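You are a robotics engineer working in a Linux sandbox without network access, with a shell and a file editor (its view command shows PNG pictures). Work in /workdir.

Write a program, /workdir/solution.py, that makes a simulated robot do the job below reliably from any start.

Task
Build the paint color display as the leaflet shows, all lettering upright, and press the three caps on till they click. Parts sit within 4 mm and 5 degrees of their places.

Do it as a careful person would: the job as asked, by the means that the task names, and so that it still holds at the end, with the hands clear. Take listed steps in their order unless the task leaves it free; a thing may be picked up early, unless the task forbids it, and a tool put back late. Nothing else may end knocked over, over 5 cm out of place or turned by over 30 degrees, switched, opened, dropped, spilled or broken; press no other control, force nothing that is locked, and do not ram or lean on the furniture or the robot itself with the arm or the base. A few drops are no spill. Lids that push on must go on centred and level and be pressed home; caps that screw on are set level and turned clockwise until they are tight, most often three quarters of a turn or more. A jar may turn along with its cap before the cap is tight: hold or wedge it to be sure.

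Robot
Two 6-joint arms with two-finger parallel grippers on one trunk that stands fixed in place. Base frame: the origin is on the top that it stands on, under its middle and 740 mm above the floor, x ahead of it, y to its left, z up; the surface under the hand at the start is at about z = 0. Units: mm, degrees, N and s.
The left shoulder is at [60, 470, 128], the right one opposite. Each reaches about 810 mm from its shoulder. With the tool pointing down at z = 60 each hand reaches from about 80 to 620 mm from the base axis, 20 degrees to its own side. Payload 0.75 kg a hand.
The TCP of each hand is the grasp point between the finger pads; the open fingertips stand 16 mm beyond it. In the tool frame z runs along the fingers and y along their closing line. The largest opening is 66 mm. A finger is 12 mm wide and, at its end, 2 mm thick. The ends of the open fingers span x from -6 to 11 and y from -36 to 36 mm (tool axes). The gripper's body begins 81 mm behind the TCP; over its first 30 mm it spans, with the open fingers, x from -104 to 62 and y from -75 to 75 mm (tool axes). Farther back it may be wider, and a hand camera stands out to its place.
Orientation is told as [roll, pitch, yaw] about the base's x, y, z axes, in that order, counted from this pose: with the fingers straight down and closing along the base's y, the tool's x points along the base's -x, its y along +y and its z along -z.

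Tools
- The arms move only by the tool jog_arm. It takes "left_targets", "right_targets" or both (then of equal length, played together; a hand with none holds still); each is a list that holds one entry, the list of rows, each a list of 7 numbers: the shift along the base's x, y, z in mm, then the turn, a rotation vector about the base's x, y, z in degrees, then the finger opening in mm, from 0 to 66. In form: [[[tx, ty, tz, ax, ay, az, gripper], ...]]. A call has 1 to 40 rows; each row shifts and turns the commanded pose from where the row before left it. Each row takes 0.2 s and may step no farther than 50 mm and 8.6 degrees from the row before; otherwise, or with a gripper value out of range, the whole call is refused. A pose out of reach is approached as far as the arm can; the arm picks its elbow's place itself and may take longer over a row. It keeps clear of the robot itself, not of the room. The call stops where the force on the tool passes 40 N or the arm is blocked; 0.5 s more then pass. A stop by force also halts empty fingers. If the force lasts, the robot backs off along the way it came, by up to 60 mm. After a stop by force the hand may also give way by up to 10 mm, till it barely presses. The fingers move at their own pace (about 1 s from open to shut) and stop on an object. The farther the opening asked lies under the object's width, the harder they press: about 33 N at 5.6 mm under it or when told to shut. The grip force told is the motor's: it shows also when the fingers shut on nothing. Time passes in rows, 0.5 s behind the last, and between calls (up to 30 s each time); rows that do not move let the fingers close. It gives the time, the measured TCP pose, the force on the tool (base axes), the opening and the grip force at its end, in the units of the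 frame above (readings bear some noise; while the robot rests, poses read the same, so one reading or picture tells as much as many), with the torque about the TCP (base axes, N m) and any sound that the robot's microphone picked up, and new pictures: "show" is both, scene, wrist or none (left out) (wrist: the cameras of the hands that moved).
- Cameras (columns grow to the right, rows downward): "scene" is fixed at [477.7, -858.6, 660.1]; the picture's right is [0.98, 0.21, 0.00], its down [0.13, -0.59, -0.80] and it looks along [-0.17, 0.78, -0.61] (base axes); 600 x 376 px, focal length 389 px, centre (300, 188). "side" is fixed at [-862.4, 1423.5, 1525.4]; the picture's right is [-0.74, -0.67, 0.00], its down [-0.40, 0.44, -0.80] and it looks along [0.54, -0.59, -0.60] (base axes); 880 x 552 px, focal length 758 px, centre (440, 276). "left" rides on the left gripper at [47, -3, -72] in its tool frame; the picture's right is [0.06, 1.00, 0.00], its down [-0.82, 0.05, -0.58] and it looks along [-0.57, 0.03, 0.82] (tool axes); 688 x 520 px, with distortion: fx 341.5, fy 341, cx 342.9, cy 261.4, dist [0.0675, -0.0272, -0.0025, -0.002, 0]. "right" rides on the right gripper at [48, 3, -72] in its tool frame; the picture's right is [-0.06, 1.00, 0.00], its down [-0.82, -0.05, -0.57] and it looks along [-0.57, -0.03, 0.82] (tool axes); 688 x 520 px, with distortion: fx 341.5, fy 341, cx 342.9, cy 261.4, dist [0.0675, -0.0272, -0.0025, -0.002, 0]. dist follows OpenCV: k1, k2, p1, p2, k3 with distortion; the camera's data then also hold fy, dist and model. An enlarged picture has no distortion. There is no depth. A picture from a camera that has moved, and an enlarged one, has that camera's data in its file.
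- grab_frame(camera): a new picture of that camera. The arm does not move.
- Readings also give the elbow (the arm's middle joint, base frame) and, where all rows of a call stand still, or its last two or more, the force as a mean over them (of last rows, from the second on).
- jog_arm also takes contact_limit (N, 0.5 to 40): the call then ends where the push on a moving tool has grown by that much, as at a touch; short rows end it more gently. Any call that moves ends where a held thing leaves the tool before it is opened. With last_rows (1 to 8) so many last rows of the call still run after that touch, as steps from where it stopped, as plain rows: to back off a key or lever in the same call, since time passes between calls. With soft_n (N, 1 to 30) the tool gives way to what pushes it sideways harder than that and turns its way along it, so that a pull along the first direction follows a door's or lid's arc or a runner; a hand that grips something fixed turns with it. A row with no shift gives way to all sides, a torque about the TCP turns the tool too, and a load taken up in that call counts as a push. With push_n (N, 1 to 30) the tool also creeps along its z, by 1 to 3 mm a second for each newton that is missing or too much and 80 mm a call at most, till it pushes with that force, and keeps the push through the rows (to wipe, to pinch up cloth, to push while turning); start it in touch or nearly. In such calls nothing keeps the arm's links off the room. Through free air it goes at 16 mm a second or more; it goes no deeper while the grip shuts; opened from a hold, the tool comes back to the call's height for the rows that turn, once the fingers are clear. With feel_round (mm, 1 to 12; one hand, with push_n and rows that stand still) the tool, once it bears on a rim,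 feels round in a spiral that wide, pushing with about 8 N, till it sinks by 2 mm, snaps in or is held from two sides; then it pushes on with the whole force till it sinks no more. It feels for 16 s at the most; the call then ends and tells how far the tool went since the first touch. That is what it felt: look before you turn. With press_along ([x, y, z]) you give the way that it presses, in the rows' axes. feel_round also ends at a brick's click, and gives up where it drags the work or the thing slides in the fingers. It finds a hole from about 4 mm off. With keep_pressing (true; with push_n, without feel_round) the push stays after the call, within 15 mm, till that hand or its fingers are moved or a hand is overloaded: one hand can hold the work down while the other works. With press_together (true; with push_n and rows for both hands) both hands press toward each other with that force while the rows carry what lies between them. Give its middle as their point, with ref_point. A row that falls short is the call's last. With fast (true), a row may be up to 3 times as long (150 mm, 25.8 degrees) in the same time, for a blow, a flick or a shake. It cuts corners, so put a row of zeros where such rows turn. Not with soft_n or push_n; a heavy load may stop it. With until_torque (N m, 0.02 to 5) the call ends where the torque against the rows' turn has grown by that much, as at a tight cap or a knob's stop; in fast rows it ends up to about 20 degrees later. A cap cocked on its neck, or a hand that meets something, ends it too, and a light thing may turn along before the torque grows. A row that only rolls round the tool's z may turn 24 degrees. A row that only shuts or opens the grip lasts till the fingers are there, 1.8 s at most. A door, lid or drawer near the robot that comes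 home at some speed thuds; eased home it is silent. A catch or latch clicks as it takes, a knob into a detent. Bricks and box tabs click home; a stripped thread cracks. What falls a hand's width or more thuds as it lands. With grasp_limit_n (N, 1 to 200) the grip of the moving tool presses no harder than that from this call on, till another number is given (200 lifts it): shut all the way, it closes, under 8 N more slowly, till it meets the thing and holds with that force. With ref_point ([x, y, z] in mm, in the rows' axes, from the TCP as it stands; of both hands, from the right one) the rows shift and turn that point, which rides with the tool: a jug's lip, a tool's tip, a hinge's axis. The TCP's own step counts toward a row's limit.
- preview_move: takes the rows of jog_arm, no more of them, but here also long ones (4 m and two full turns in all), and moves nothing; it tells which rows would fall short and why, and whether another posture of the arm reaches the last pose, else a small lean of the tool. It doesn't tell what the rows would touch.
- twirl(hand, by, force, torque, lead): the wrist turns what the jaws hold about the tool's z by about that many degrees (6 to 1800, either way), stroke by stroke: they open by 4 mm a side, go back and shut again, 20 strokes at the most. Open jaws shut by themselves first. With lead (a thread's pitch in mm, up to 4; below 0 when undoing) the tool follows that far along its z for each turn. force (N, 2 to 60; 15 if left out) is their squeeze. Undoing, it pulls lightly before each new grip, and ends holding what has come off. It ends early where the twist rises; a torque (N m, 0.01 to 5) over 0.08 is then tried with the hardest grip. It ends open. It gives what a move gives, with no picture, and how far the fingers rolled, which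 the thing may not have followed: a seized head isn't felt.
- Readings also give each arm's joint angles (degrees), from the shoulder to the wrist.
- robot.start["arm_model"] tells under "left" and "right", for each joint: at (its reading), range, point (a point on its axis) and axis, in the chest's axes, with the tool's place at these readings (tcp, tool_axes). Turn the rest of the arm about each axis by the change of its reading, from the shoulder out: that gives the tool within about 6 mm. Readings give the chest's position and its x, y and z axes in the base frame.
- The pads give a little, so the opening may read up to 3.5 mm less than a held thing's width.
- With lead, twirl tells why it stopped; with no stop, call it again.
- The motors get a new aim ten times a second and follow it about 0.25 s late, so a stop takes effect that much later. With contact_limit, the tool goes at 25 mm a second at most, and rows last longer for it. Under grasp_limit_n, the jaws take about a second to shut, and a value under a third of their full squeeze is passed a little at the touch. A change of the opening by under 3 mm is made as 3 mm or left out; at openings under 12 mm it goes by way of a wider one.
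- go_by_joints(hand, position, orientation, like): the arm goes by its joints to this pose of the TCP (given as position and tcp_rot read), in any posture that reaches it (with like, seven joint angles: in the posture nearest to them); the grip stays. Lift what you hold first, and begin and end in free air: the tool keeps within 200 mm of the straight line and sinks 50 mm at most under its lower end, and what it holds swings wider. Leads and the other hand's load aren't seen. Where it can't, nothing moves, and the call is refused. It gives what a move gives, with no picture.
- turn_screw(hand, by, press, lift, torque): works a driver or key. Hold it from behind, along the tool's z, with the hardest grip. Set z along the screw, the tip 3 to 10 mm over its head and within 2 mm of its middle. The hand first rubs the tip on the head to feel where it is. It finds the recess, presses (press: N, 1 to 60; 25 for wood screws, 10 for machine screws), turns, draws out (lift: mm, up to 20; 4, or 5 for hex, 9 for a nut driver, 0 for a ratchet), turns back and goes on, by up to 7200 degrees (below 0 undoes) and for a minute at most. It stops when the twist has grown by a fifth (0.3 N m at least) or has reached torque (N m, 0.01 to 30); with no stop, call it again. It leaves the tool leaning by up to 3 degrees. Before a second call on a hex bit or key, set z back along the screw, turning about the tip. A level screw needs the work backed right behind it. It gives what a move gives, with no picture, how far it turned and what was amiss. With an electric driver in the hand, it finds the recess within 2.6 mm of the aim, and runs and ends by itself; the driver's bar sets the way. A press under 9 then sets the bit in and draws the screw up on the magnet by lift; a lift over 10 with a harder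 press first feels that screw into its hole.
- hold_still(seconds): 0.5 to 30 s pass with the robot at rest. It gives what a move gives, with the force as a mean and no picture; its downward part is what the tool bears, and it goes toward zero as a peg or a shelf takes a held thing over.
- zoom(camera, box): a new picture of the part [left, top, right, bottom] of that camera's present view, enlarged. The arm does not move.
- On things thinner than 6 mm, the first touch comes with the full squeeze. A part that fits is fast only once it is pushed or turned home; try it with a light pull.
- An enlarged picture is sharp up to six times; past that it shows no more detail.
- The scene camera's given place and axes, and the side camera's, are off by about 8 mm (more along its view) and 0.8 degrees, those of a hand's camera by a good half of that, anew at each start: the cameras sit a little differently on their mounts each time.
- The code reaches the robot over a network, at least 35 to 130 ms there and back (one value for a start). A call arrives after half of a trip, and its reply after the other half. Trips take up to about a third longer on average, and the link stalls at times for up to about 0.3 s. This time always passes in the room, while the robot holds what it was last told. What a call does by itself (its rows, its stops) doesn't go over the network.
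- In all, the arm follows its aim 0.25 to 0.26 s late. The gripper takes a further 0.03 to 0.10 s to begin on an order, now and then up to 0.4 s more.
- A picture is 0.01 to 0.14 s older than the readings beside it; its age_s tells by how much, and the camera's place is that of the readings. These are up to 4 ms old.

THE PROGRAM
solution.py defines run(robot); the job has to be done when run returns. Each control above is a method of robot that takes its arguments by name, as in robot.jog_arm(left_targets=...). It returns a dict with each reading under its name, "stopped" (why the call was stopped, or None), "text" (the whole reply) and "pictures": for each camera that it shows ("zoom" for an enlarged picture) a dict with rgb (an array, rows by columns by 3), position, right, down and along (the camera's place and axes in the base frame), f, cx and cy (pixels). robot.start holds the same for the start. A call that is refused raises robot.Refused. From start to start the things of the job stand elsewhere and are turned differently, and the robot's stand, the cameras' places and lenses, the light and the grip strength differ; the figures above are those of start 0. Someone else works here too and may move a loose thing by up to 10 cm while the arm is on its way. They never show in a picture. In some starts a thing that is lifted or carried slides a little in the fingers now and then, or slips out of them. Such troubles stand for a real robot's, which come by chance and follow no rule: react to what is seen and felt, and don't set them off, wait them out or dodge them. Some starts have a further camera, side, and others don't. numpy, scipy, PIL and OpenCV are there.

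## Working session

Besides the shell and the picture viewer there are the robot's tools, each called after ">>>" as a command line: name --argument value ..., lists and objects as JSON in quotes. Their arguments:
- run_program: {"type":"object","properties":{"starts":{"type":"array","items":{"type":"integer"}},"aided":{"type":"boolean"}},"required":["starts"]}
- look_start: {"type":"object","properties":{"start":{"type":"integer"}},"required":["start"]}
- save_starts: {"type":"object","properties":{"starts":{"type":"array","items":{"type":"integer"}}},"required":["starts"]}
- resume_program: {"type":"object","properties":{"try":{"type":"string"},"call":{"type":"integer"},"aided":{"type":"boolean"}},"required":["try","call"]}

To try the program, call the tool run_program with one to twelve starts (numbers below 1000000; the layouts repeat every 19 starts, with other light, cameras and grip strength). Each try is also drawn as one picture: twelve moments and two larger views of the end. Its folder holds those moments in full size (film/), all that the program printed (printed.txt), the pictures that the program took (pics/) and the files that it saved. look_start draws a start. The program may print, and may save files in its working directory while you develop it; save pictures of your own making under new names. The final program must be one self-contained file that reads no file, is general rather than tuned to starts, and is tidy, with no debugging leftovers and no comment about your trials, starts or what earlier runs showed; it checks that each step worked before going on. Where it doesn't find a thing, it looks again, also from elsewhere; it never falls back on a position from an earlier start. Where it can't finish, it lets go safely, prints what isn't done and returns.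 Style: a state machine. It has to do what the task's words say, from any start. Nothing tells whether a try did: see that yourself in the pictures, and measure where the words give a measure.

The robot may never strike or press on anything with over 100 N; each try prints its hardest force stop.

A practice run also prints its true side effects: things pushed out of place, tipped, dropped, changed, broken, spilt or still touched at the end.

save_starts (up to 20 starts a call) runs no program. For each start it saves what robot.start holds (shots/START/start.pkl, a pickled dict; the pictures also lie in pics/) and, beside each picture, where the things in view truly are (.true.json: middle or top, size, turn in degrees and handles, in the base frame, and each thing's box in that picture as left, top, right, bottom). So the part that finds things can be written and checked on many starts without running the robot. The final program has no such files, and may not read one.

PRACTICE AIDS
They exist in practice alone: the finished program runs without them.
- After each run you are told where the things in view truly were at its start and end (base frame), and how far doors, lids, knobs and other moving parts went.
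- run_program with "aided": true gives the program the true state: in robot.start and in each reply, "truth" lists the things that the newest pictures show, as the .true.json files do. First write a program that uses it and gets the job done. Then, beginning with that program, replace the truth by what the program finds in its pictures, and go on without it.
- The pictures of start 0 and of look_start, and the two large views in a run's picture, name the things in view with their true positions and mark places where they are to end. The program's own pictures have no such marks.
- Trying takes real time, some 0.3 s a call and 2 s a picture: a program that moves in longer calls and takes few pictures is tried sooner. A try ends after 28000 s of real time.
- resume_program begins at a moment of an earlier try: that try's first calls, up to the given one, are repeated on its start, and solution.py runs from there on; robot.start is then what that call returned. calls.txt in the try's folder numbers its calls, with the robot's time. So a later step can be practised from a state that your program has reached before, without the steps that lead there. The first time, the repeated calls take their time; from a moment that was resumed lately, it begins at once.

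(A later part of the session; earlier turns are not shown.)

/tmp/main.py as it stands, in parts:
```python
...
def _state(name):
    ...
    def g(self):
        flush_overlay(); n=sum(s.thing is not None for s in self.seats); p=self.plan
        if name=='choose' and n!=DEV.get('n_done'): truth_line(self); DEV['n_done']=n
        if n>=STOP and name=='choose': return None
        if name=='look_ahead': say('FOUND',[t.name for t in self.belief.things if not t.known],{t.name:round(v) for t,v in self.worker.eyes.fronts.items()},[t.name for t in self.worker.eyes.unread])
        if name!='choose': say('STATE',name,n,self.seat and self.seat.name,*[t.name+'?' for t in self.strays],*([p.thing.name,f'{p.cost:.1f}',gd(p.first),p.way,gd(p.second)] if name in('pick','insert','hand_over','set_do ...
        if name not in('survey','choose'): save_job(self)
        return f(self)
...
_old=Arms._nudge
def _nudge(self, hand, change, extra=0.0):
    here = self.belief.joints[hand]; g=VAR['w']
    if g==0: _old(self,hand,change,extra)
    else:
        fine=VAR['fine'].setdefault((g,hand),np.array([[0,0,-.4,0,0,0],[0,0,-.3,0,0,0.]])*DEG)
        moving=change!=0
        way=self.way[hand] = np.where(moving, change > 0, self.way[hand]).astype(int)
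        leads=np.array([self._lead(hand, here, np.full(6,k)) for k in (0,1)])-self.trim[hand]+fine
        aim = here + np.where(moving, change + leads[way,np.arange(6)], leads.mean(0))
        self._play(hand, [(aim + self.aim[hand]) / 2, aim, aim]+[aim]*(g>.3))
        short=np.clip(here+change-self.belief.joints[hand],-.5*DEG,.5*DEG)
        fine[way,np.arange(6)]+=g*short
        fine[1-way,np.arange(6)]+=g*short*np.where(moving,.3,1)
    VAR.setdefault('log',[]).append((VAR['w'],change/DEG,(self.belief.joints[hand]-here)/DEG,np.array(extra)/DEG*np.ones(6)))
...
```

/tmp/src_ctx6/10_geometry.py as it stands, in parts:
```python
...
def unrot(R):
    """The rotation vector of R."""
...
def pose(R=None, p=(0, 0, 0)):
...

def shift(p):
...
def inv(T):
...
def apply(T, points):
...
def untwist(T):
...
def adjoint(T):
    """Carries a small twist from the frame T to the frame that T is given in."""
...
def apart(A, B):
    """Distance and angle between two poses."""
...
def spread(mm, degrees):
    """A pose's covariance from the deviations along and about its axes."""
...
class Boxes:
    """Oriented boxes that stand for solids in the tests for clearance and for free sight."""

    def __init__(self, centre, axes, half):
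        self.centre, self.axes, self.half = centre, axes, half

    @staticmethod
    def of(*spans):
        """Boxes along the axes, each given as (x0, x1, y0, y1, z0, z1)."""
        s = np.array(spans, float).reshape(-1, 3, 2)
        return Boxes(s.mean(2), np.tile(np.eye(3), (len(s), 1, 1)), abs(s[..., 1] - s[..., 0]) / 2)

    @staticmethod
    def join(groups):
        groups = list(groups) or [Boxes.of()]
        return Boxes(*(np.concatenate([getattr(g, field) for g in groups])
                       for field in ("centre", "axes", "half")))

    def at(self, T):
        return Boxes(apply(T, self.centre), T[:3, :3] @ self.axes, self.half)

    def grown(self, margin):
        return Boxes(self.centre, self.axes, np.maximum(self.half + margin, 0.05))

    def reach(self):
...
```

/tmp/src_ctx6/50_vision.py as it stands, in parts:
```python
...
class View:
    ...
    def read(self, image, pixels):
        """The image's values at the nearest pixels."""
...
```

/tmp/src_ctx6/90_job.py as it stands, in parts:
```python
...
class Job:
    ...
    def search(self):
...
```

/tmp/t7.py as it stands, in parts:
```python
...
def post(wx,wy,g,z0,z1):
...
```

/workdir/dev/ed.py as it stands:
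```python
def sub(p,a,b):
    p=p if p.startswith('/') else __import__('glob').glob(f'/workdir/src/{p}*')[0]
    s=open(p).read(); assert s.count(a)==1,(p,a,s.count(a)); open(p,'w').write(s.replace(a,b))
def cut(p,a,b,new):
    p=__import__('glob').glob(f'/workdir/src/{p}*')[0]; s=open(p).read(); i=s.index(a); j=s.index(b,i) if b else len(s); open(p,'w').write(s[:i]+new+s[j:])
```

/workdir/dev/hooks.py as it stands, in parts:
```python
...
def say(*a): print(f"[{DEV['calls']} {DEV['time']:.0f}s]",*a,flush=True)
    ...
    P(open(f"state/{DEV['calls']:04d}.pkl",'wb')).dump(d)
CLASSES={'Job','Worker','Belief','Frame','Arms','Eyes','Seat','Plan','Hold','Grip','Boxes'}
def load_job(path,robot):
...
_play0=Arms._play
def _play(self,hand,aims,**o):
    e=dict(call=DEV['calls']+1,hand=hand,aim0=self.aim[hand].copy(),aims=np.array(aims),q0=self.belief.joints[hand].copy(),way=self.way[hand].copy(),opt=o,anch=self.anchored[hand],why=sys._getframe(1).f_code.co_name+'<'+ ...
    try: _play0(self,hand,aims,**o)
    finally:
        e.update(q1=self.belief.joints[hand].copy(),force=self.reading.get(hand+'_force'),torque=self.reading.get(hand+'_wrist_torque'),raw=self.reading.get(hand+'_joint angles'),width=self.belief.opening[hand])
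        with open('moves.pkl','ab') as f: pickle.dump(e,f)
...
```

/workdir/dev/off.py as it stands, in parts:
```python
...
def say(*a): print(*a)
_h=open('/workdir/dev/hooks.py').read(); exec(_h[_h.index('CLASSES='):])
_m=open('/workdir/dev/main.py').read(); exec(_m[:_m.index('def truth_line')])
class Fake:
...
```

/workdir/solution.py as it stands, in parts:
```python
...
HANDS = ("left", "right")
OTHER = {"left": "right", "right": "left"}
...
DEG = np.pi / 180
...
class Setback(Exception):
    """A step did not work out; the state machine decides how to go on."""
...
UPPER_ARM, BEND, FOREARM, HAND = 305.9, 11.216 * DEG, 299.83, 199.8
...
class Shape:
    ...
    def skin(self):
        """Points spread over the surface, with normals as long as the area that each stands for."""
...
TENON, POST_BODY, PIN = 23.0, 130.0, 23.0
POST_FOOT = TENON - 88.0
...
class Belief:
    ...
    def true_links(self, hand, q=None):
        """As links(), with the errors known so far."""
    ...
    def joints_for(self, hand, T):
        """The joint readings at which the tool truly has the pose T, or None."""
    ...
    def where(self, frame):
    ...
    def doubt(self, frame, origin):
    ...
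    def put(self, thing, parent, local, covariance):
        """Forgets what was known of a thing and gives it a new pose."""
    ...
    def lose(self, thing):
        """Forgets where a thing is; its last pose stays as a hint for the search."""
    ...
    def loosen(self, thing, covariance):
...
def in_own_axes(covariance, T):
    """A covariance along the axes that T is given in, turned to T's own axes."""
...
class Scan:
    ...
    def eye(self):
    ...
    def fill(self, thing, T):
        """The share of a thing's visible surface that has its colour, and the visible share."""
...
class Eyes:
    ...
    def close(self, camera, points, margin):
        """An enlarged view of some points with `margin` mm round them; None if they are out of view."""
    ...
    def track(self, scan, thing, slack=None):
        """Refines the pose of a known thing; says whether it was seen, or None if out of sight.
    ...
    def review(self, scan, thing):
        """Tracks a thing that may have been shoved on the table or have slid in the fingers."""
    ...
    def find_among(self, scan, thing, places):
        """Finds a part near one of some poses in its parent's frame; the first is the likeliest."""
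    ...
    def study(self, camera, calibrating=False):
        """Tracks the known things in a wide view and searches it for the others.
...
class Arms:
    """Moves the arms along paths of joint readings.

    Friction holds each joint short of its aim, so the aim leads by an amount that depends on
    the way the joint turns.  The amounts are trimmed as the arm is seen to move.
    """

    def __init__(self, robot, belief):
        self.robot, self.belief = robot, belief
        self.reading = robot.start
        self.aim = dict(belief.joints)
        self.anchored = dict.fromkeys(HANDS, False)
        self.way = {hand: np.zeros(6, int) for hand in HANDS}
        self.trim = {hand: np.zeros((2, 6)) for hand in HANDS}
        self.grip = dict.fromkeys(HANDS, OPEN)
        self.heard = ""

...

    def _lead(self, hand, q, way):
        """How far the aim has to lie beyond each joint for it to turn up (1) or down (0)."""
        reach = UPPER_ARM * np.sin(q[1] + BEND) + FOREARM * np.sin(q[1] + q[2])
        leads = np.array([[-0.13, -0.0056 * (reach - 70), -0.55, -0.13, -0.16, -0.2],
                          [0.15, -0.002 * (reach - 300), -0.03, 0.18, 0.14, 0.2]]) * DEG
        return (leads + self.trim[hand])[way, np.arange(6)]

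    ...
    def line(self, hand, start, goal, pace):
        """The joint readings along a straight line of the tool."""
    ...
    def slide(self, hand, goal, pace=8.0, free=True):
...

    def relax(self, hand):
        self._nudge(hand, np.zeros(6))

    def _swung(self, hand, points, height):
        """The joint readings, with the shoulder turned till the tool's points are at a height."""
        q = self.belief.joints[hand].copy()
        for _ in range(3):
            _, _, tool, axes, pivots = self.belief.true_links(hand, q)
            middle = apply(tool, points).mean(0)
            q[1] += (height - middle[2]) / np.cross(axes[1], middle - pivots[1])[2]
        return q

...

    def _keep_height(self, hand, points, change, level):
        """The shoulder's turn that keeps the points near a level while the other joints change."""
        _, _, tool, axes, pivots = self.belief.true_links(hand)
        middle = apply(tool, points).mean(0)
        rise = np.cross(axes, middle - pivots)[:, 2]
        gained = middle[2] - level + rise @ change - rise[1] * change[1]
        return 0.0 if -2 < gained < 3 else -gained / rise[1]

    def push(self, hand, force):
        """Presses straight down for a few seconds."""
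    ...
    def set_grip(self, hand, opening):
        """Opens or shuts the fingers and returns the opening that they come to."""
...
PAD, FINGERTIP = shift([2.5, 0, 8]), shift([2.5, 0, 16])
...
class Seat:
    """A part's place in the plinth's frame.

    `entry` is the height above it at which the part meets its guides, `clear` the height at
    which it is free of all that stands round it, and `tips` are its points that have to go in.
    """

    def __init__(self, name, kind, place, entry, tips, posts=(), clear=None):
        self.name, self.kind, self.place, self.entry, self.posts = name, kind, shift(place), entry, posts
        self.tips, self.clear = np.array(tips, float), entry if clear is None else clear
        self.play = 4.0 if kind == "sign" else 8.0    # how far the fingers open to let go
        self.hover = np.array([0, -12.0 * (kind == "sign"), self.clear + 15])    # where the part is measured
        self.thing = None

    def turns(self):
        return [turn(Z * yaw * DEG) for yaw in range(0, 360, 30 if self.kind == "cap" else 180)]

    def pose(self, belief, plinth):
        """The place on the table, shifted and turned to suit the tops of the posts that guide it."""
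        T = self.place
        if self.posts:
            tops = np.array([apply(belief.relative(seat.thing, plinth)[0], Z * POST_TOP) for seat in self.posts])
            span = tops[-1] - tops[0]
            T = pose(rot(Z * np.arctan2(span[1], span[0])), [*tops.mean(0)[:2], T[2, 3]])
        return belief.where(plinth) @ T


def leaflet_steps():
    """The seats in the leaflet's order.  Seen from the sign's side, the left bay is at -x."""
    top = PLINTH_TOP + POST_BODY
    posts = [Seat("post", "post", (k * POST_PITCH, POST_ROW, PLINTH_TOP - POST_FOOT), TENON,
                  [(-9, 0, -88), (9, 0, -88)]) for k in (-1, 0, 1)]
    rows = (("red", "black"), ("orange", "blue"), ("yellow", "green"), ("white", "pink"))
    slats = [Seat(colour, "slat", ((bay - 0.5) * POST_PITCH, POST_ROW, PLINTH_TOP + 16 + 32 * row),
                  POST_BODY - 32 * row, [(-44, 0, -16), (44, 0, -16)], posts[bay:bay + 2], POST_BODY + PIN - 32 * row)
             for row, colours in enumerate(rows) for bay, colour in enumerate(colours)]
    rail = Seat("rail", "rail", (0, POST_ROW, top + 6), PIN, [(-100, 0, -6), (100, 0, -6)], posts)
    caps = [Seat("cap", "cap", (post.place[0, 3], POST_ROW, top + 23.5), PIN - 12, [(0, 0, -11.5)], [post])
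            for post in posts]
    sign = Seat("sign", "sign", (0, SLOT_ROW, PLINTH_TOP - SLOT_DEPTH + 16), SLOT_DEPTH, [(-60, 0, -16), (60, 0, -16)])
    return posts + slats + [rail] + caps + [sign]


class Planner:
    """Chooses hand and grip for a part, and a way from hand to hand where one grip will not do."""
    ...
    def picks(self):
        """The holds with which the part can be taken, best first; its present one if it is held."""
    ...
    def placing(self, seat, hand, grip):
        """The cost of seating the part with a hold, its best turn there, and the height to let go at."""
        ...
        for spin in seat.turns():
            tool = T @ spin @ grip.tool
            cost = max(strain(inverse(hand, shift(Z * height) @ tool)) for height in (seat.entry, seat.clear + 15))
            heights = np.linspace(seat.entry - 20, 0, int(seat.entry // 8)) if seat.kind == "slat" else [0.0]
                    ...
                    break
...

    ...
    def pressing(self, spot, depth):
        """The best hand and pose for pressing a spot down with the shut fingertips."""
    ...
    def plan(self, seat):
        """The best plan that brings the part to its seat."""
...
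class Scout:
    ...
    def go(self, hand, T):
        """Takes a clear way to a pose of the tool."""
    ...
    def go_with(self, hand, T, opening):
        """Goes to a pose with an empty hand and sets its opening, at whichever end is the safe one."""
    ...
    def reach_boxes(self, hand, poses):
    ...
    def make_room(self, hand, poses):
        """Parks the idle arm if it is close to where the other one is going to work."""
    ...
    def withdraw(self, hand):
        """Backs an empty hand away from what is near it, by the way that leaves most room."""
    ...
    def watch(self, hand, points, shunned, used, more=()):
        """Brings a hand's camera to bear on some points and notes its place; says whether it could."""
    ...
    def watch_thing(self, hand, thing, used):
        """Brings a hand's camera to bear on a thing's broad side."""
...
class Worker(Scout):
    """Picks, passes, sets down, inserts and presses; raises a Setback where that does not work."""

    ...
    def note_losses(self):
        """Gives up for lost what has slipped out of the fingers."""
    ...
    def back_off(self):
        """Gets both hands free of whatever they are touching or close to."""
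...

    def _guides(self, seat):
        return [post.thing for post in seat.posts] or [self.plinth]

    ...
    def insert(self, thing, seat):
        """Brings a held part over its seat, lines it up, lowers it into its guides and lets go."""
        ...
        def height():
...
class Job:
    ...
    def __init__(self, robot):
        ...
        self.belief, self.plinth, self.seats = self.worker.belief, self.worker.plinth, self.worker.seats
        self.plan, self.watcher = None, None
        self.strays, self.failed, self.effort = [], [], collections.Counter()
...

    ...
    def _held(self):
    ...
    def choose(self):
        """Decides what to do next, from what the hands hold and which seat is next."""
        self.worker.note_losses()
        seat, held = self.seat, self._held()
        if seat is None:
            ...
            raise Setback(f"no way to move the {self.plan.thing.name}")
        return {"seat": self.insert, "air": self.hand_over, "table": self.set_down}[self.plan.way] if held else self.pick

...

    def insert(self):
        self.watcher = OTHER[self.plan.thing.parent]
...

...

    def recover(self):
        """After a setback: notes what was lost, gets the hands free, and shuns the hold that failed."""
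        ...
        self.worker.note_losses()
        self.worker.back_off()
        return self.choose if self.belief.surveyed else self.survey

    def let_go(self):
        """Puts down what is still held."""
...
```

```bash
cd /workdir; cat > /tmp/a.py <<'E'
import re,glob,numpy as np
np.set_printoptions(precision=1,suppress=True,linewidth=200)
D={}
for f in sorted(glob.glob('/workdir/runs/027*/printed.txt')):
    name=None; L=open(f).read().split('\n')
    for i,l in enumerate(L):
        m=re.search(r'STATE insert \d+ (\w+)',l)
        if m: name=m[1]
        m=re.search(r'seen: depth (\S+) \[(.*)\]',l)
        if m:
            v=np.array(m[2].split(),float); k=name if name in('post','rail','cap','sign') else 'slat'
            tips={'post':[(-9,0,-88),(9,0,-88)],'slat':[(-44,0,-16),(44,0,-16)],'rail':[(-100,0,-6),(100,0,-6)],'cap':[(0,0,-11.5)],'sign':[(-60,0,-16),(60,0,-16)]}[k]
            e=v[:3]+np.cross(np.radians(v[3:]),np.array(tips,float)); D.setdefault(k,[]).append((np.linalg.norm(e[:,:2],axis=1).max(),float(m[1]),abs(v[4])))
for k,v in D.items(): print(k,*[f'{a:.1f}/{b:.0f}/{c:.0f}' for a,b,c in sorted(v)])
E
python /tmp/a.py; sed -n 52,161p src/50_vision.py
```

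```text
post 0.1/5/0 0.2/6/1 0.2/3/0 0.3/6/0 0.3/7/0 0.3/6/2 0.4/6/1 0.4/2/0 0.4/6/0 0.5/7/1 0.6/6/1 0.6/6/1 0.7/6/0 0.8/6/1 0.9/8/1 0.9/5/1 1.1/6/0 1.1/7/1 1.3/6/1 1.4/6/1
slat 0.2/8/1 0.2/6/1 0.3/7/1 0.4/6/0 0.6/8/1 0.6/6/1 0.6/4/1 0.6/6/1 0.7/7/1 0.8/6/0 0.8/5/1 0.8/6/1 0.8/8/1 0.8/10/1 0.9/7/1 0.9/8/1 0.9/6/1 0.9/6/0 0.9/7/1 0.9/7/1 1.0/9/2 1.0/9/1 1.0/7/1 1.1/8/1 1.1/6/1 1.2/5/0 1.2/6/1 1.2/7/1 1.3/5/1 1.3/7/0 1.4/5/0 1.5/6/1 1.5/4/1 1.7/6/0 1.8/8/1 2.0/7/1 2.1/8/1 2.1/7/2 2.1/8/1 2.5/-8/0 3.1/6/0 4.9/3/0
rail 1.2/9/1 1.6/9/1 2.0/6/1
cap 0.7/9/2 0.8/6/1 0.8/8/1 1.1/10/0 1.1/8/2 1.2/7/1 1.3/5/1 3.7/8/1 4.2/8/3
sign 0.7/7/1 1.0/6/1 1.1/3/1 1.3/2/1 1.9/3/1 1.9/2/0 2.2/2/0 2.2/1/1 2.7/2/1 4.3/-0/0 5.3/1/1 8.0/-0/0
class Fit:
    """Fits a thing's edges to a view.  Poses are those of the thing in the camera's frame."""

    def __init__(self, scan, thing, slack=0.0):
        belief, view, self.slack = scan.belief, scan.view, slack
        self.belief, self.view, self.thing, self.mask = belief, view, thing, scan.mask(thing)
        self.camera = belief.camera[view.camera]
        self.expected = belief.relative(thing, self.camera)[0]
        self.prior = belief.doubt(thing, self.camera) + slack
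        self.screens = belief.screens(view.camera, thing).at(inv(belief.where(self.camera))).grown(0.5)
        self.pose, self.information, self.support, self.count = self.expected, None, 0.0, 0
        self.filled = self.shown = 1.0

    def _sample(self):
        """Lays points on the visible edges, with their normals in the picture and the Jacobian."""
        view, T, shape = self.view, self.pose, self.thing.shape
        scale = view.f / max(np.linalg.norm(T[:3, 3]), 80.0)
        eye = inv(T)[:3, 3]
        rows = shape.outline(eye, max(5 / scale, 2.0))
        points = apply(T, rows[:, :3])
        pixels = view.pixels(points)
        keep = (points[:, 2] > 25) & view.read(view.valid, pixels)
        if keep.any():
            keep[keep] = ~(self.screens.hide(np.zeros(3), points[keep], 2.5)
                           | shape.boxes.grown(-0.9).hide(eye, rows[keep, :3]) & bool(shape.edges))
        tangents = view.pixels(points + 0.1 * rows[:, 3:6] @ T[:3, :3].T) - pixels
        keep &= np.linalg.norm(tangents, axis=1) > 0.025 * scale
        rows, points, self.pixels = rows[keep], points[keep], pixels[keep]
        self.normals = unit(tangents[keep])[:, ::-1] * [1, -1]
        slope = np.c_[self.normals, -(self.normals * points[:, :2]).sum(1) / points[:, 2]]
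        slope = (slope * view.f / points[:, 2:]) @ T[:3, :3]
        self.J = np.c_[slope, np.cross(rows[:, :3], slope)]
        self.outward = np.sign((slope * rows[:, 6:9]).sum(1))
        self.edge = rows[:, 9].astype(int)
        self.bias = np.hypot(0.25, rows[:, 10] * view.f / points[:, 2])
        self.count = len(rows)
        return self.count >= 10

    def _likeness(self, offsets):
        """How well the colours on both sides of each step suit the edge, from 0 to 1."""
        sides = offsets[..., None] + [-4, -2, 2, 4]
        own = self.view.read(self.mask, self.pixels[:, None, None] + sides[..., None] * self.normals[:, None, None])
        before, after, outward = own[..., :2].mean(2), own[..., 2:].mean(2), self.outward[:, None]
        return np.where(outward, np.maximum(outward * (before - after), 0), np.minimum(before, after))

    def _search(self, covariance, starts, rng):
        """Moves the pose to where most edge points meet a step, trying from many starts."""
        extent = np.sqrt(((self.J @ covariance) * self.J).sum(1))
        reach = int(np.clip(3 * np.percentile(extent, 92) + 3, 4, 90))
        offsets, strength = self.view.steps(self.pixels, self.normals, reach, 3 if reach < 12 else 6)
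        clear = np.clip((strength - 0.12) / 0.5, 0, 1) ** 0.7 * (0.8 + 0.2 * np.minimum(strength / 3, 1))
        worth = clear * (0.35 + 0.65 * self._likeness(offsets))
        x = rng.multivariate_normal(np.zeros(6), covariance, starts, method="cholesky") * 1.2
        x[0] = 0
        stiffness, pull = np.linalg.inv(self.prior), untwist(inv(self.pose) @ self.expected)
        share = np.bincount(self.edge)[self.edge]
        outer = (self.J[:, :, None] * self.J[:, None]).reshape(-1, 36)
        for width in np.geomspace(max(reach / 6, 1.2), 0.7, 7):
            miss = offsets[None] - (x @ self.J.T)[..., None]
            match = worth / (1 + miss ** 2 / (width ** 2 + 2 * self.bias[:, None] ** 2)) ** 2
            choice = match.argmax(2)[..., None]
            match, miss = (np.take_along_axis(a, choice, 2)[..., 0] for a in (match, miss))
            weight = match / (0.3 * width ** 2 + 0.5 * share * self.bias ** 2)
            information = (weight @ outer).reshape(-1, 6, 6)
            force = (weight * miss) @ self.J + (pull - x) @ stiffness
            x += np.linalg.solve(information + stiffness, force[..., None])[..., 0]
        score = (match / np.sqrt(share)).sum(1) - 0.25 * (((x - pull) @ stiffness) * (x - pull)).sum(1)
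        best = score.argmax()
        self.pose, self.information = self.pose @ twist(x[best]), information[best]
        self.miss = miss[best]
        self.match = (clear / (1 + (offsets - (self.J @ x[best])[:, None]) ** 2
                               / (0.8 + 2 * self.bias[:, None] ** 2)) ** 2).max(1)
        self.support = self.match.mean()

    def vagueness(self):
        """By how many pixels the thing's edges may be off; None if they are out of sight."""
        return np.median(np.sqrt(((self.J @ self.prior) * self.J).sum(1))) if self._sample() else None

    def run(self, start=None):
        """Searches round the expected pose, or near a given one; returns the edges' support."""
        rng, covariance = np.random.default_rng(0), self.prior
        if start is not None:
            sight = np.r_[unit(inv(start)[:3, 3]), 0, 0, 0]
            near = spread(1.5 + 0.04 * self.thing.shape.size, 3.0) + np.outer(sight, sight) * 15 ** 2
            gain = near @ np.linalg.inv(near + self.prior)
            self.pose, covariance = start @ twist(gain @ untwist(inv(start) @ self.expected)), near - gain @ near
        for starts, narrowing in ((120, 1.0), (30, 0.1), (10, 0.01), (1, 1e-4)):
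            if not self._sample():
                self.support = 0.0
                break
            self._search((covariance + covariance.T) * narrowing / 2 + spread(1e-3, 1e-3), starts, rng)
        return self.support

    @property
    def surprise(self):
        """How far the fit lies from the expected pose, in standard deviations."""
        x = untwist(inv(self.expected) @ self.pose)
        return np.sqrt(x @ np.linalg.solve(self.prior, x))

    @property
    def posterior(self):
        return np.linalg.inv(self.information + np.linalg.inv(self.prior))

    @property
    def merit(self):
        return self.support * self.filled ** 2 * np.sqrt(self.count) - 0.1 * self.surprise ** 2

    def accept(self):
        self.belief.loosen(self.thing, self.slack)
        self.belief.correct(self.thing, self.camera, self.pose, self.information)
```

```bash
cd /workdir; cat > /tmp/e.py <<'E'
exec(open('/workdir/dev/ed.py').read())
# ---- motion
sub('60','''    the way the joint turns.  The amounts are trimmed as the arm is seen to move.''',
'''    the way the joint turns.  The amounts are trimmed as the arm is seen to move, for long moves
    and for fine ones apart.''')
sub('60','''        self.grip = dict''','''        self.fine = {hand: np.array([[0, -0.17, -0.35, 0, 0, 0], [0, 0.05, -0.15, 0, 0, 0]]) * DEG for hand in HANDS}
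        self.grip = dict''')
cut('60','    def _lead(self','    def _play(','''    @staticmethod
    def _leads(q):
        """How far the aim has to lie beyond each joint for it to turn down (row 0) or up (row 1)."""
        reach = UPPER_ARM * np.sin(q[1] + BEND) + FOREARM * np.sin(q[1] + q[2])
        return np.array([[-0.13, -0.0056 * (reach - 70), -0.55, -0.13, -0.16, -0.2],
                         [0.15, -0.002 * (reach - 300), -0.03, 0.18, 0.14, 0.2]]) * DEG

    def _lead(self, hand, q, way):
        return (self._leads(q) + self.trim[hand])[way, np.arange(6)]

''')
cut('60','    def _nudge(self','    def relax(','''    def _nudge(self, hand, change):
        """Turns some joints a little; the aims of the others go to where friction holds them."""
        here = self.belief.joints[hand]
        way = self.way[hand] = np.where(change == 0, self.way[hand], change > 0).astype(int)
        leads = self._leads(here) + self.fine[hand]
        aim = here + np.where(change == 0, leads.mean(0), change + leads[way, np.arange(6)])
        self._play(hand, [(aim + self.aim[hand]) / 2, aim, aim])

''')
cut('60','    def _swung(self','    def _keep_height','''    def swung(self, hand, points, height, q=None):
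        """Joint readings with the shoulder turned till the tool's points are at a height."""
        q = (self.belief.joints[hand] if q is None else q).copy()
        for _ in range(3):
            _, _, tool, axes, pivots = self.belief.true_links(hand, q)
            middle = apply(tool, points).mean(0)
            q[1] += (height - middle[2]) / np.cross(axes[1], middle - pivots[1])[2]
        return q

    def swing(self, hand, points, height):
        """Raises or lowers points of the tool by the shoulder alone, which keeps them in line."""
        self._nudge(hand, self.swung(hand, points, height) - self.belief.joints[hand])

    def align(self, hand, goal, points, within, above=None, tries=18):
        """Corrects the other joints till a swing brings the tool's points onto the goal's.

        The points stay at their height, or that far above the goal.  The joints move by jerks,
        so the wrist's, with their short levers, do most of it.  Gives the miss that is left.
        """
        wanted = apply(goal, points)
        level = apply(self.belief.tool(hand), points)[:, 2].mean() if above is None else wanted[:, 2].mean() + above
        for attempt in range(tries + 1):
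            _, _, tool, axes, pivots = self.belief.true_links(hand, self.swung(hand, points, wanted[:, 2].mean()))
            at = apply(tool, points)
            miss = np.linalg.norm((wanted - at) * [1, 1, 0.5], axis=1).max()
            tilt = unrot(goal[:3, :3] @ tool[:3, :3].T)
            if miss < within + 0.06 * max(attempt - 4, 0) and np.linalg.norm(tilt) < 1.2 * DEG or attempt == tries:
                return miss
            J = np.cross(axes[:, None], at - pivots[:, None]).reshape(6, -1).T / np.sqrt(len(points))
            change = self._fewest_joints(np.vstack([J, 25 * axes.T]),
                                         np.r_[(wanted - at).ravel() / np.sqrt(len(points)), 25 * tilt])
            change[1] = self._keep_height(hand, points, change, level)
            meant = self.belief.joints[hand] + change
            self._nudge(hand, change)
            gains = np.where((np.arange(2)[:, None] == self.way[hand]) | (change == 0), 0.2, 0.06)
            self.fine[hand] += gains * np.clip(meant - self.belief.joints[hand], -0.5 * DEG, 0.5 * DEG)

    @staticmethod
    def _fewest_joints(J, error):
        """The change of the joints that removes an error best, given that each one that moves adds its own."""
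        lever, best = np.linalg.norm(J, axis=0) * [1, 0, 1, 1, 1, 1], (np.inf, None)
        for chosen in filter(any, itertools.product((False, True), repeat=5)):
            moving, change = np.array([chosen[0], True, *chosen[1:]]), np.zeros(6)
            change[moving] = np.linalg.solve(J[:, moving].T @ J[:, moving] + 100 * np.eye(moving.sum()),
                                             J[:, moving].T @ error)
            cost = ((J @ change - error) ** 2).sum() + ((0.07 * DEG * lever[moving]) ** 2).sum()
            best = min(best, (cost, change), key=lambda entry: entry[0])
        return best[1]

''')
# ---- fitting
cut('85','\n    def _guides(',None,'''
    def track_display(self, scan):
        """Tracks plinth, posts and rail; says whether any of them was seen."""
        frame = [self.plinth] + [seat.thing for seat in self.seats if seat.thing and seat.kind in ("post", "rail")]
        return any([self.eyes.track(scan, thing) for thing in frame])

    def unsettle(self, shove, lean):
        """Allows for the plinth having been shoved by some mm and the posts tipped by some degrees."""
        self.belief.loosen(self.plinth, spread([shove, shove, 0], [0, 0, 0.4 * shove]))
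        foot = adjoint(shift(Z * POST_FOOT))
        for seat in self.seats:
            if seat.thing and seat.kind == "post":
                self.belief.loosen(seat.thing, foot @ spread(0, lean) @ foot.T)

    def find_display(self):
        """Measures the display anew, after something may have struck it."""
        self.unsettle(6.0, 1.2)
        points = apply(self.belief.where(self.plinth), [(x, 0, z) for x in (-135, 135) for z in (-17, 170)])
        for camera in [*self.fixed_cameras, *HANDS]:
            scan = self.eyes.close(camera, points, 30)
            if scan:
                self.track_display(scan)
''')
sub('85','"""Picks, passes, sets down, inserts and presses; raises','"""Picks, passes and sets down parts; raises')
open('/workdir/src/87_fitting.py','w').write('''# ---------------------------------------------------------------------------- fitting a part into its seat

class Fitting:
    """The steps that take a held part into its seat and make sure that it is home."""

    def __init__(self, worker, thing, seat):
        self.worker, self.belief, self.arms, self.eyes = worker, worker.belief, worker.arms, worker.eyes
        self.thing, self.seat, self.plinth, self.hand = thing, seat, worker.plinth, thing.parent
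        planner = Planner(self.belief, self.plinth, thing)
        _, self.spin, self.release = planner.placing(seat, self.hand, planner.picks()[0].grip)
        self.arms.heard = ""

    @property
    def clicked(self):
        return "snap" in self.arms.heard

    @property
    def _tips(self):
        """The part's tips in the tool's frame."""
        return apply(self.thing.local, self.seat.tips)

    @property
    def _mouths(self):
        """Where the tips meet their guides."""
        return apply(shift(Z * self.seat.entry) @ self.seat.pose(self.belief, self.plinth) @ self.spin, self.seat.tips)

    @property
    def _gaps(self):
        return apply(self.belief.tool(self.hand), self._tips) - self._mouths

    @property
    def _depth(self):
        return -self._gaps[:, 2].mean()

    def _tool_at(self, height):
        """The tool's pose with the part upright at a height above its seat."""
        return shift(Z * height) @ self.seat.pose(self.belief, self.plinth) @ self.spin @ inv(self.thing.local)

    def _raised(self, above):
        """The tool's pose from which a swing brings the tips down to the mouths from that far above."""
        q = self.belief.joints_for(self.hand, self._tool_at(self.seat.entry))
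        if q is None:
            raise Setback(f"the place for the {self.seat.name} is out of reach")
        return self.belief.tool(self.hand, self.arms.swung(self.hand, self._tips, self._mouths[0, 2] + above, q))

    def _swing(self, above):
        self.arms.swing(self.hand, self._tips, self._mouths[0, 2] + above)

    def _doubt(self):
        """The covariance of the tips against their guides, along the table's axes."""
        R, total = self.belief.where(self.thing)[:3, :3], np.zeros((3, 3))
        guides = [post.thing for post in self.seat.posts] or [self.plinth]
        for tip, guide in zip(self.seat.tips, (guides[0], guides[-1])):
            J = R @ adjoint(shift(-tip))[:3]
            total += J @ self.belief.doubt(self.thing, guide) @ J.T / len(self.seat.tips)
        return total

    def _sight(self, camera):
        """Measures the held part and the display in enlarged views; says whether both were seen."""
        T, seen = self.belief.where(self.thing), False
        cuts = [np.vstack([apply(T, self.thing.shape.skin[0]), self._mouths])]
        if self.seat.kind == "post" and camera in HANDS:
            cuts.append(np.vstack([apply(T, self.seat.tips), self._mouths]))
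        for points in cuts:
            scan = self.eyes.close(camera, points, 28)
            if scan:
                seen |= all([self.worker.track_display(scan), self.eyes.review(scan, self.thing)])
        return seen

    def _measure(self, shunned):
        """Looks from several sides till the part is well known against its guides."""
        watcher, used = OTHER[self.hand], []
        seen = int(self._sight(self.worker.fixed_cameras[0]))
        for attempt in range(4):
            sizes, ways = np.linalg.eigh(self._doubt() * np.outer([1, 1, 0.5], [1, 1, 0.5]))
            if attempt >= 2 and seen >= 2 and sizes[-1] < 0.7 ** 2:
                break
            points = np.vstack([apply(self.belief.where(self.thing), [*self.seat.tips, (0, 0, 0)]), self._mouths])
            if self.worker.watch(watcher, points, np.outer(ways[:, -1], ways[:, -1]), used, [shunned]):
                if self._sight(watcher):
                    seen += 1
                else:
                    self.eyes.study(watcher)
        if not seen:
            raise Setback(f"the {self.seat.name} is not seen over its place")

    def hover(self):
        """Brings the part over its seat and measures it there."""
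        thing, seat, gripped = self.thing, self.seat, self.thing.local
        poses = [shift(self.belief.where(self.plinth)[:3, 1] * seat.aside) @ self._raised(seat.fence + 15),
                 self._tool_at(self.release)]
        self.worker.make_room(self.hand, poses)
        self.worker.go(self.hand, poses[0])
        self.belief.loosen(thing, in_own_axes(spread([1.0, 0.05, 1.0], [0.1, 2.0, 0.1]), thing.local))
        self._measure(self.worker.reach_boxes(self.hand, poses))
        far, turned = untwist(gripped @ inv(thing.local)).reshape(2, 3)
        if np.linalg.norm(far) > 5 or np.linalg.norm(turned) > 6 * DEG:
            raise Setback(f"the {seat.name} has slid in the fingers")
        if apart(self.belief.tool(self.hand), self._raised(seat.fence + 15))[0] > 25:
            raise Setback(f"the place for the {seat.name} has moved")

    def enter(self):
        """Lines the part up and swings its tips into their guides."""
        arms, hand, seat = self.arms, self.hand, self.seat
        if apart(self.belief.tool(hand), self._raised(seat.fence + 12))[0] > 8:
            arms.slide(hand, self._raised(seat.fence + 13), 4)
        miss = arms.align(hand, self._tool_at(seat.entry + seat.fence / 3), self._tips, 0.7, 11 + seat.fence * 2 / 3)
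        if miss < 1.8:
            if seat.fence:
                self._swing(10)
            self._sight(OTHER[hand])
            miss = arms.align(hand, self._tool_at(seat.entry), self._tips, 0.45, 10)
        say('aligned', round(miss, 2), 'h', round(-self._depth, 1), 'sd', np.sqrt(np.diag(self._doubt())))
        if miss > 1.5:
            raise Setback(f"the {seat.name} does not come into line")
        for depth in (7, 13):
            self._swing(-depth)
            self._sight(OTHER[hand])
            say('seen: depth', round(self._depth, 1), self._gaps.ravel())
            if np.linalg.norm(self._gaps[:, :2], axis=1).max() > (4.5 if seat.kind == "cap" else 2.8):
                break
            if self._depth > 4:
                return
        raise Setback(f"the {seat.name} did not enter")

    def lower(self):
        """Takes the part down its guides and lets go."""
        belief, arms, hand, seat = self.belief, self.arms, self.hand, self.seat
        arms.slide(hand, shift(Z * ((self.release or -4) - seat.entry + self._depth)) @ belief.tool(hand), 3, free=False)
        say('down: height', round(seat.entry - self._depth, 1), 'release', self.release)
        if seat.kind == "cap":
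            self._snap(hand)
        elif not self.release and self._depth < seat.entry - 2.5:
            arms.push(hand, 8)
        if self._depth < 5:
            raise Setback(f"the {seat.name} does not go down")
        arms.relax(hand)
        arms.set_grip(hand, belief.opening[hand] + 1.5 + seat.play)
        belief.put(self.thing, self.plinth, inv(belief.where(self.plinth)) @ seat.pose(belief, self.plinth) @ self.spin,
                   spread([0.5, 0.5, 0.5], [0.7, 0.7, 1.0]))
        self.worker.unsettle(1.0, 0.3)
        self.worker.withdraw(hand)

    def _snap(self, hand):
        """Presses down, harder each time, till a cap is heard to click."""
        for force in (10, 16, 22, 28):
            if not self.clicked:
                self.arms.push(hand, force)

    def _home(self):
        """The seat's pose in the plinth's frame, turned the way that the part is."""
        T = inv(self.belief.where(self.plinth)) @ self.seat.pose(self.belief, self.plinth)
        return min((T @ spin for spin in self.seat.turns()), key=lambda home: apart(home, self.thing.local)[1])

    def offset(self):
        """The shift and turn of the part from its seat."""
        return untwist(inv(self._home()) @ self.thing.local)

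    def behold(self):
        """Looks for the part in its guides, at any height; says whether it is there."""
        belief, thing, used, coloured = self.belief, self.thing, [], 0
        for attempt, hand in enumerate([OTHER[self.hand]] * 3 + [self.hand]):
            if attempt and not self.worker.watch_thing(hand, thing, used):
                continue
            scan = self.eyes.close(hand, apply(belief.where(thing), thing.shape.skin[0]), 35)
            if scan and (self.worker.track_display(scan) or attempt):
                places = [shift(Z * height) @ self._home() for height in np.arange(0, self.seat.entry + 5, 5)]
                if self.eyes.find_among(scan, thing, places):
                    return True
                filled, shown = scan.fill(thing, belief.where(self.plinth) @ places[0])
                coloured += filled > 0.85 and shown > 0.5
        return coloured >= 2

    def press(self):
        """Presses the part home with the shut fingertips, on its higher end."""
        belief, arms, offset, size = self.belief, self.arms, self.offset(), self.thing.shape.size
        along = -np.sign(offset[4]) * min(size[0] / 2 - 22, 60) * (abs(offset[4]) > DEG and self.seat.kind != "cap")
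        spot, tip = apply(belief.where(self.thing), [along, 0, size[2] / 2]), FINGERTIP[None, :3, 3]
        self.hand, tool = Planner(belief, self.plinth, self.thing).pressing(spot, 8)
        self.worker.make_room(self.hand, [tool])
        self.worker.go_with(self.hand, shift(Z * 25) @ tool, 0.0)
        arms.slide(self.hand, shift(Z * 9) @ tool, 5)
        arms.align(self.hand, tool, tip, 0.8, 8)
        arms.swing(self.hand, tip, spot[2] - 2)
        if self.seat.kind == "cap":
            self._snap(self.hand)
        else:
            arms.slide(self.hand, shift(Z * -10) @ belief.tool(self.hand), 2, free=False)
        self.worker.unsettle(1.0, 0.3)
        self.worker.withdraw(self.hand)
''')
cut('75','    `entry` is the height','    def turns','''    `entry` is the height above it at which the part meets its guides, `fence` how much higher
    than that other things stand close by, and `tips` are its points that have to go in.
    """

    def __init__(self, name, kind, place, entry, tips, posts=(), fence=0.0):
        self.name, self.kind, self.place, self.entry, self.posts = name, kind, shift(place), entry, posts
        self.tips, self.fence = np.array(tips, float), fence
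        self.play = 4.0 if kind == "sign" else 8.0    # how far the fingers open to let go
        self.aside = -12.0 if kind == "sign" else 0.0    # how far off the row the part is measured
        self.thing = None

''')
sub('75','posts[bay:bay + 2], POST_BODY + PIN - 32 * row)','posts[bay:bay + 2], PIN)')
sub('75','for height in (seat.entry, seat.clear + 15))','for height in (seat.entry, seat.entry + seat.fence + 15))')
# ---- job
sub('90','self.plan, self.watcher = None, None','self.plan, self.fitting = None, None')
sub('90','{"seat": self.insert,','{"seat": self.hover,')
cut('90','    def insert(self)','    def recover','''    def hover(self):
        self.fitting = Fitting(self.worker, self.plan.thing, self.seat)
        self.fitting.hover()
        return self.enter

    def enter(self):
        self.fitting.enter()
        return self.lower

    def lower(self):
        self.fitting.lower()
        return self.check

    def check(self):
        """A cap has to have clicked; any other part has to be seen in its seat."""
        seat, fitting = self.seat, self.fitting
        if not (seat.kind == "cap" and fitting.clicked):
            if not fitting.behold():
                self.worker.find_display()
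                if not fitting.behold():
                    self.belief.lose(fitting.thing)
                    raise Setback(f"the {seat.name} is not in its place")
            offset = fitting.offset()
            say('CHECK', offset / [1, 1, 1, DEG, DEG, DEG])
            if seat.kind == "cap" or np.linalg.norm(offset[:3]) > 3 or np.linalg.norm(offset[3:]) > 4 * DEG:
                self.effort.update(tries=1, presses=1)
                print(f"the {seat.name} is not home yet")
                return self.press if seat.kind != "post" and self.effort["presses"] % 3 else self.choose
        seat.thing, self.failed, self.effort = fitting.thing, [], collections.Counter()
        return self.choose

    def press(self):
        self.fitting.press()
        return self.check

''')
sub('90','''        self.worker.back_off()
''','''        self.worker.back_off()
        if self.fitting:
            self.worker.find_display()
''')
sub('90','''        self.worker.note_losses()
        seat, held = self.seat, self._held()''','''        self.worker.note_losses()
        seat, held, self.fitting = self.seat, self._held(), None''')
sub('/workdir/dev/hooks.py',"'Boxes'}","'Boxes','Fitting'}")
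sub('/workdir/dev/main.py',"in('pick','insert',","in('pick','hover',")
sub('/workdir/dev/main.py',"if name!='choose': say","if name not in('choose','enter','lower'): say")
sub('/workdir/dev/main.py',"not in('survey','choose'): save","not in('survey','choose','lower'): save")
E
python /tmp/e.py && dev/b.sh && python -m pyflakes solution.py 2>&1 | head; sed -n 65,76p src/10_geometry.py; python dev/tplan.py 0 13 7 2>&1 | cut -c1-400
```

```text
2541 lines
python3.13: No module named pyflakes


def about_face(T):
    """A pose turned by half a turn about the vertical through its origin."""
    return pose(rot(Z * np.pi) @ T[:3, :3], T[:3, 3])


def spread(mm, degrees):
    """A pose's covariance from the deviations along and about its axes."""
    return np.diag(np.r_[np.ones(3) * mm, np.ones(3) * degrees * DEG] ** 2)


0 29s post:0.6Rx0p45 post:0.2Rx0p30 post:0.0Rx0p0 red:2.3Lx-10p36h95 black:4.3Lx30p24>air>REx-15p0h37 orange:1.8Lx10p36h64 blue:2.7Lx0p0>table>Rx-20p24h43 yellow:1.6Lx-10p24h33 green:2.5Lx-10p48h46 white:0.9Lx-10p24 pink:1.7Lx-10p12>table>Rx-10p24 rail:1.0Rx0p30 cap:0.5Lx0p15 cap:0.7Rx0p30 sign:2.8Rx0p0>table>Rx-55p60
13 15s post:0.2Rx0p30 post:0.1Rx0p15 post:0.0Rx0p0 red:1.3Lx-10p12h59 black:2.3Lx0p24h95 orange:0.7Lx10p12h28 blue:1.3Rx10p24h50 yellow:0.1Lx10p12 green:1.0Lx0p24h33 white:0.0Lx0p12 pink:0.0Rx0p0 rail:1.8Rx60p15 cap:0.8Rx0p30 cap:0.5Rx0p15 sign:3.3Rx0p15>table>Lx-55p60
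7 15s post:0.2Rx0p30 post:0.0Rx0p0 post:0.0Rx0p0 red:1.8Rx-20p24h73 black:3.4Rx30p12>table>Rx10p12h59 orange:1.1Lx-20p24h43 blue:2.2Lx-10p36h78 yellow:0.5Lx20p24h7 green:1.5Lx10p36h46 white:0.2Lx10p24 pink:1.2Lx10p36h14 rail:0.4Rx20p0 cap:0.5Lx0p15 cap:0.5Rx0p15 sign:2.7Rx55p60
```

```bash
cd /workdir; sed -n 25,147p src/55_finding.py; sed -n 77,135p src/10_geometry.py
```

```text
def in_own_axes(covariance, T):
    """A covariance along the axes that T is given in, turned to T's own axes."""
    A = adjoint(pose(T[:3, :3].T))
    return A @ covariance @ A.T


def table_tint(belief, view):
    """The most common tint where a view should show the table; None if it shows too little."""
    grid = np.c_[np.random.default_rng(0).uniform([0, -600], [520, 600], (6000, 2)), np.zeros(6000)]
    points = apply(inv(belief.where(belief.camera[view.camera])), grid)
    pixels = view.pixels(points)
    seen = view.read(view.tints, pixels[(points[:, 2] > 30) & view.read(view.valid, pixels)])
    if len(seen) < 300:
        return None
    seen = seen[seen[:, 2] > np.percentile(seen[:, 2], 75) - 0.4]
    tint = np.median(seen, 0)
    for width in (0.06, 0.04, 0.03):
        near = np.linalg.norm(seen[:, :2] - tint[:2], axis=1) < width
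        tint = np.median(seen[near], 0) if near.any() else tint
    return tint


class Scan:
    """A view's pixels, sorted by colour."""

    def __init__(self, belief, view, table):
        self.belief, self.view = belief, view
        tints = view.tints - table.astype(np.float32)
        costs = [((tints - model[:3]) / model[3:]) ** 2 @ np.ones(3, np.float32) + 2 * np.log(model[3:]).sum()
                 for model in np.array(list(COLOURS.values()), np.float32)]
        self.labels = np.argmin(costs, 0)
        self.blind = self._mask(["black"]) | ~view.valid

    @property
    def eye(self):
        return self.belief.where(self.belief.camera[self.view.camera])

    def _mask(self, colours):
        return np.isin(list(COLOURS), colours)[self.labels] & self.view.valid

    def mask(self, thing):
        return self._mask(PAINT.get(thing.kind, [thing.name]))

    def _cover(self, shape, poses, votes):
        """For each pose, the votes of the pixels that the shape covers, and their number."""
        points, normals = shape.skin
        poses = inv(self.eye) @ poses
        R = poses[:, :3, :3].transpose(0, 2, 1)
        points = points @ R + poses[:, None, :3, 3]
        depth = np.maximum(points[..., 2], 30)
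        area = np.maximum(-((normals @ R) * points).sum(2), 0) * self.view.f ** 2 / depth ** 3
        return (area * self.view.read(votes, self.view.pixels(points))).sum(1), area.sum(1)

    def fill(self, thing, T):
        """The share of a thing's visible surface that has its colour, and the visible share."""
        points, normals = thing.shape.skin
        points = apply(T, points)
        area = np.maximum((unit(self.eye[:3, 3] - points) * (normals @ T[:3, :3].T)).sum(1), 0)
        pixels = self.view.pixels(apply(inv(self.eye), points))
        coloured = self.view.read(self.mask(thing), pixels)
        shown = (coloured | ~self.view.read(self.blind, pixels)) & ~self.belief.screens(
            self.view.camera, thing).hide(self.eye[:3, 3], points, 3.0)
        return area @ (coloured & shown) / (area @ shown + 1e-9), area @ shown / area.sum()

    def lettering(self, thing):
        """1 if a part's lettering shows upright, -1 if upside down, 0 if it cannot be made out.

        The lettering is a band of fine contrast that lies toward the upper edge of either face.
        """
        T, view = self.belief.where(thing), self.view
        eye = apply(inv(T), self.eye[:3, 3])
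        x, z = np.meshgrid(np.arange(-32, 32, 0.4), [-6, -5, -4, -3, 3, 4, 5, 6])
        points = apply(T, np.c_[x.ravel(), np.full(x.size, np.sign(eye[1]) * thing.shape.size[1] / 2), z.ravel()])
        pixels = view.pixels(apply(inv(self.eye), points))
        hidden = self.belief.screens(view.camera, thing).grown(3).hide(self.eye[:3, 3], points, 5.0)
        usable = (view.read(view.valid, pixels) & ~hidden).reshape(x.shape).all(0)
        usable = usable[1:] & usable[:-1]
        if abs(unit(eye)[1]) < 0.4 or usable.mean() < 0.3 or view.f / np.linalg.norm(eye) < 2:
            return 0
        tones = cv2.remap(view.tones, pixels.reshape(*x.shape, 2).astype(np.float32), None, cv2.INTER_LINEAR)
        lower, upper = (np.diff(tones.mean(2))[:, usable] ** 2).reshape(2, -1).mean(1) + 1e-3
        return int(upper > 3 * lower) - int(lower > 3 * upper)

    def candidates(self, thing):
        """Where the thing would match a patch of its colour: overlap, pose as seen and as at rest."""
        rng, eye, found = np.random.default_rng(0), self.eye[:3, 3], []
        screens = self.belief.screens(self.view.camera, thing).grown(3)
        mask = cv2.morphologyEx(self.mask(thing).astype(np.uint8), cv2.MORPH_OPEN, np.ones((2, 2)))
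        votes = np.where(mask, 1.0, 0.85 * self.blind - 1.0)
        _, patches, stats, _ = cv2.connectedComponentsWithStats(mask)
        for patch in np.flatnonzero(stats[:, 4] > 25)[1:]:
            rays = self.view.rays(rng.choice(np.argwhere(patches == patch), 60)[:, ::-1]) @ self.eye[:3, :3].T
            for rest in RESTS[thing.kind]:
                depth = (rest[2, 3] - eye[2]) / np.minimum(rays[:, 2], -0.05)
                places = eye + rays * depth[:, None]
                places = places[((places[:, :2] > ZONE[0]) & (places[:, :2] < ZONE[1])).all(1)]
                extent = np.sort(thing.shape.size) * self.view.f / np.median(depth)
                if len(places) and stats[patch, 4] > 0.25 * extent[0] * extent[2]:
                    places = places[~screens.hide(eye, places, 8.0)]
                    if len(places) >= 6:
                        total, area, *poses = self._climb(thing, rest, places, votes, rng)
                        if total > 0.45 * max(area, stats[patch, 4] * (thing.kind in SOLITARY)):
                            found.append((total / max(area, stats[patch, 4]), *poses))
        return sorted(found, key=lambda entry: -entry[0])[:5]

    def _climb(self, thing, rest, places, votes, rng):
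        """Searches place, heading and range for the most votes; gives votes, area and poses."""
        trials = np.array([(x, y, yaw, 0) for x, y, _ in places[:25]
                           for yaw in (np.arange(12) + rng.uniform()) * 30 * DEG])
        for width in np.geomspace(0.12, 0.01, 7):
            cosine, sine = np.cos(trials[:, 2]), np.sin(trials[:, 2])
            poses = np.tile(np.eye(4), (len(trials), 1, 1))
            poses[:, :2, :2] = np.array([[cosine, -sine], [sine, cosine]]).transpose(2, 0, 1)
            poses[:, :2, 3] = trials[:, :2]
            poses = poses @ rest
            poses[:, :3, 3] += unit(self.eye[:3, 3] - poses[:, :3, 3]) * 25 * np.tanh(trials[:, 3:])
            total, area = self._cover(thing.shape, poses, votes)
            best = np.argsort(-total)[:6]
            steps = rng.normal(0, width, (120, 4)) * [*[thing.shape.size.max()] * 2, 2.0, 6.0]
            trials = np.vstack([trials[best], trials[best].repeat(20, 0) + steps * rng.integers(0, 2, (120, 4))])
        T = poses[best[0]]
        sight = T[:3, 3] - self.eye[:3, 3]
        return total[best[0]], area[best[0]], T, shift(sight * (rest[2, 3] - T[2, 3]) / sight[2]) @ T
class Boxes:
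    """Oriented boxes that stand for solids in the tests for clearance and for free sight."""

    def __init__(self, centre, axes, half):
        self.centre, self.axes, self.half = centre, axes, half

    @staticmethod
    def of(*spans):
        """Boxes along the axes, each given as (x0, x1, y0, y1, z0, z1)."""
        s = np.array(spans, float).reshape(-1, 3, 2)
        return Boxes(s.mean(2), np.tile(np.eye(3), (len(s), 1, 1)), abs(s[..., 1] - s[..., 0]) / 2)

    @staticmethod
    def join(groups):
        groups = list(groups) or [Boxes.of()]
        return Boxes(*(np.concatenate([getattr(g, field) for g in groups])
                       for field in ("centre", "axes", "half")))

    def at(self, T):
        return Boxes(apply(T, self.centre), T[:3, :3] @ self.axes, self.half)

    def grown(self, margin):
        return Boxes(self.centre, self.axes, np.maximum(self.half + margin, 0.05))

    def reach(self):
        return (abs(self.axes) * self.half[:, None]).sum(2)

    def gap(self, other, most=30.0):
        """The least separation from the other boxes, up to `most`; negative where they overlap."""
        between = other.centre[None] - self.centre[:, None]
        i, j = np.nonzero((abs(between) < self.reach()[:, None] + other.reach()[None] + most).all(2))
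        if not len(i):
            return most
        a, b = self.half[i], other.half[j]
        back = self.axes[i].transpose(0, 2, 1)
        R, t = back @ other.axes[j], (back @ between[i, j][..., None])[..., 0]
        A = abs(R)
        own = abs(t) - a - (A * b[:, None]).sum(2)
        theirs = abs((R * t[..., None]).sum(1)) - b - (A * a[..., None]).sum(1)
        u, v = [1, 2, 0], [2, 0, 1]
        crossed = (abs(t[:, v, None] * R[:, u] - t[:, u, None] * R[:, v])
                   - a[:, u, None] * A[:, v] - a[:, v, None] * A[:, u]
                   - b[:, None, u] * A[:, :, v] - b[:, None, v] * A[:, :, u])
        sine = np.sqrt(np.maximum(1 - R * R, 1e-9))
        crossed = np.where(sine > 0.02, crossed / sine, -np.inf).max((1, 2))
        return min(most, np.maximum(np.maximum(own.max(1), theirs.max(1)), crossed).min())

    def hide(self, eye, points, slack=1.0):
        """Which points lie more than `slack` behind the surface of a box, seen from the eye."""
        low, high = np.minimum(points.min(0), eye), np.maximum(points.max(0), eye)
        near = (abs(self.centre - (low + high) / 2) < self.reach() + (high - low) / 2).all(1)
        axes, half = self.axes[near], self.half[near, None]
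        origin = ((eye - self.centre[near])[:, None] @ axes)
        rays = points - eye
        step = unit(rays)[None] @ axes
        step = np.where(abs(step) < 1e-9, 1e-9, step)
        first, second = (-half - origin) / step, (half - origin) / step
        enter, leave = np.minimum(first, second).max(2), np.maximum(first, second).min(2)
        return ((enter < leave) & (enter > 0) & (enter < np.linalg.norm(rays, axis=1) - slack)).any(0)
```

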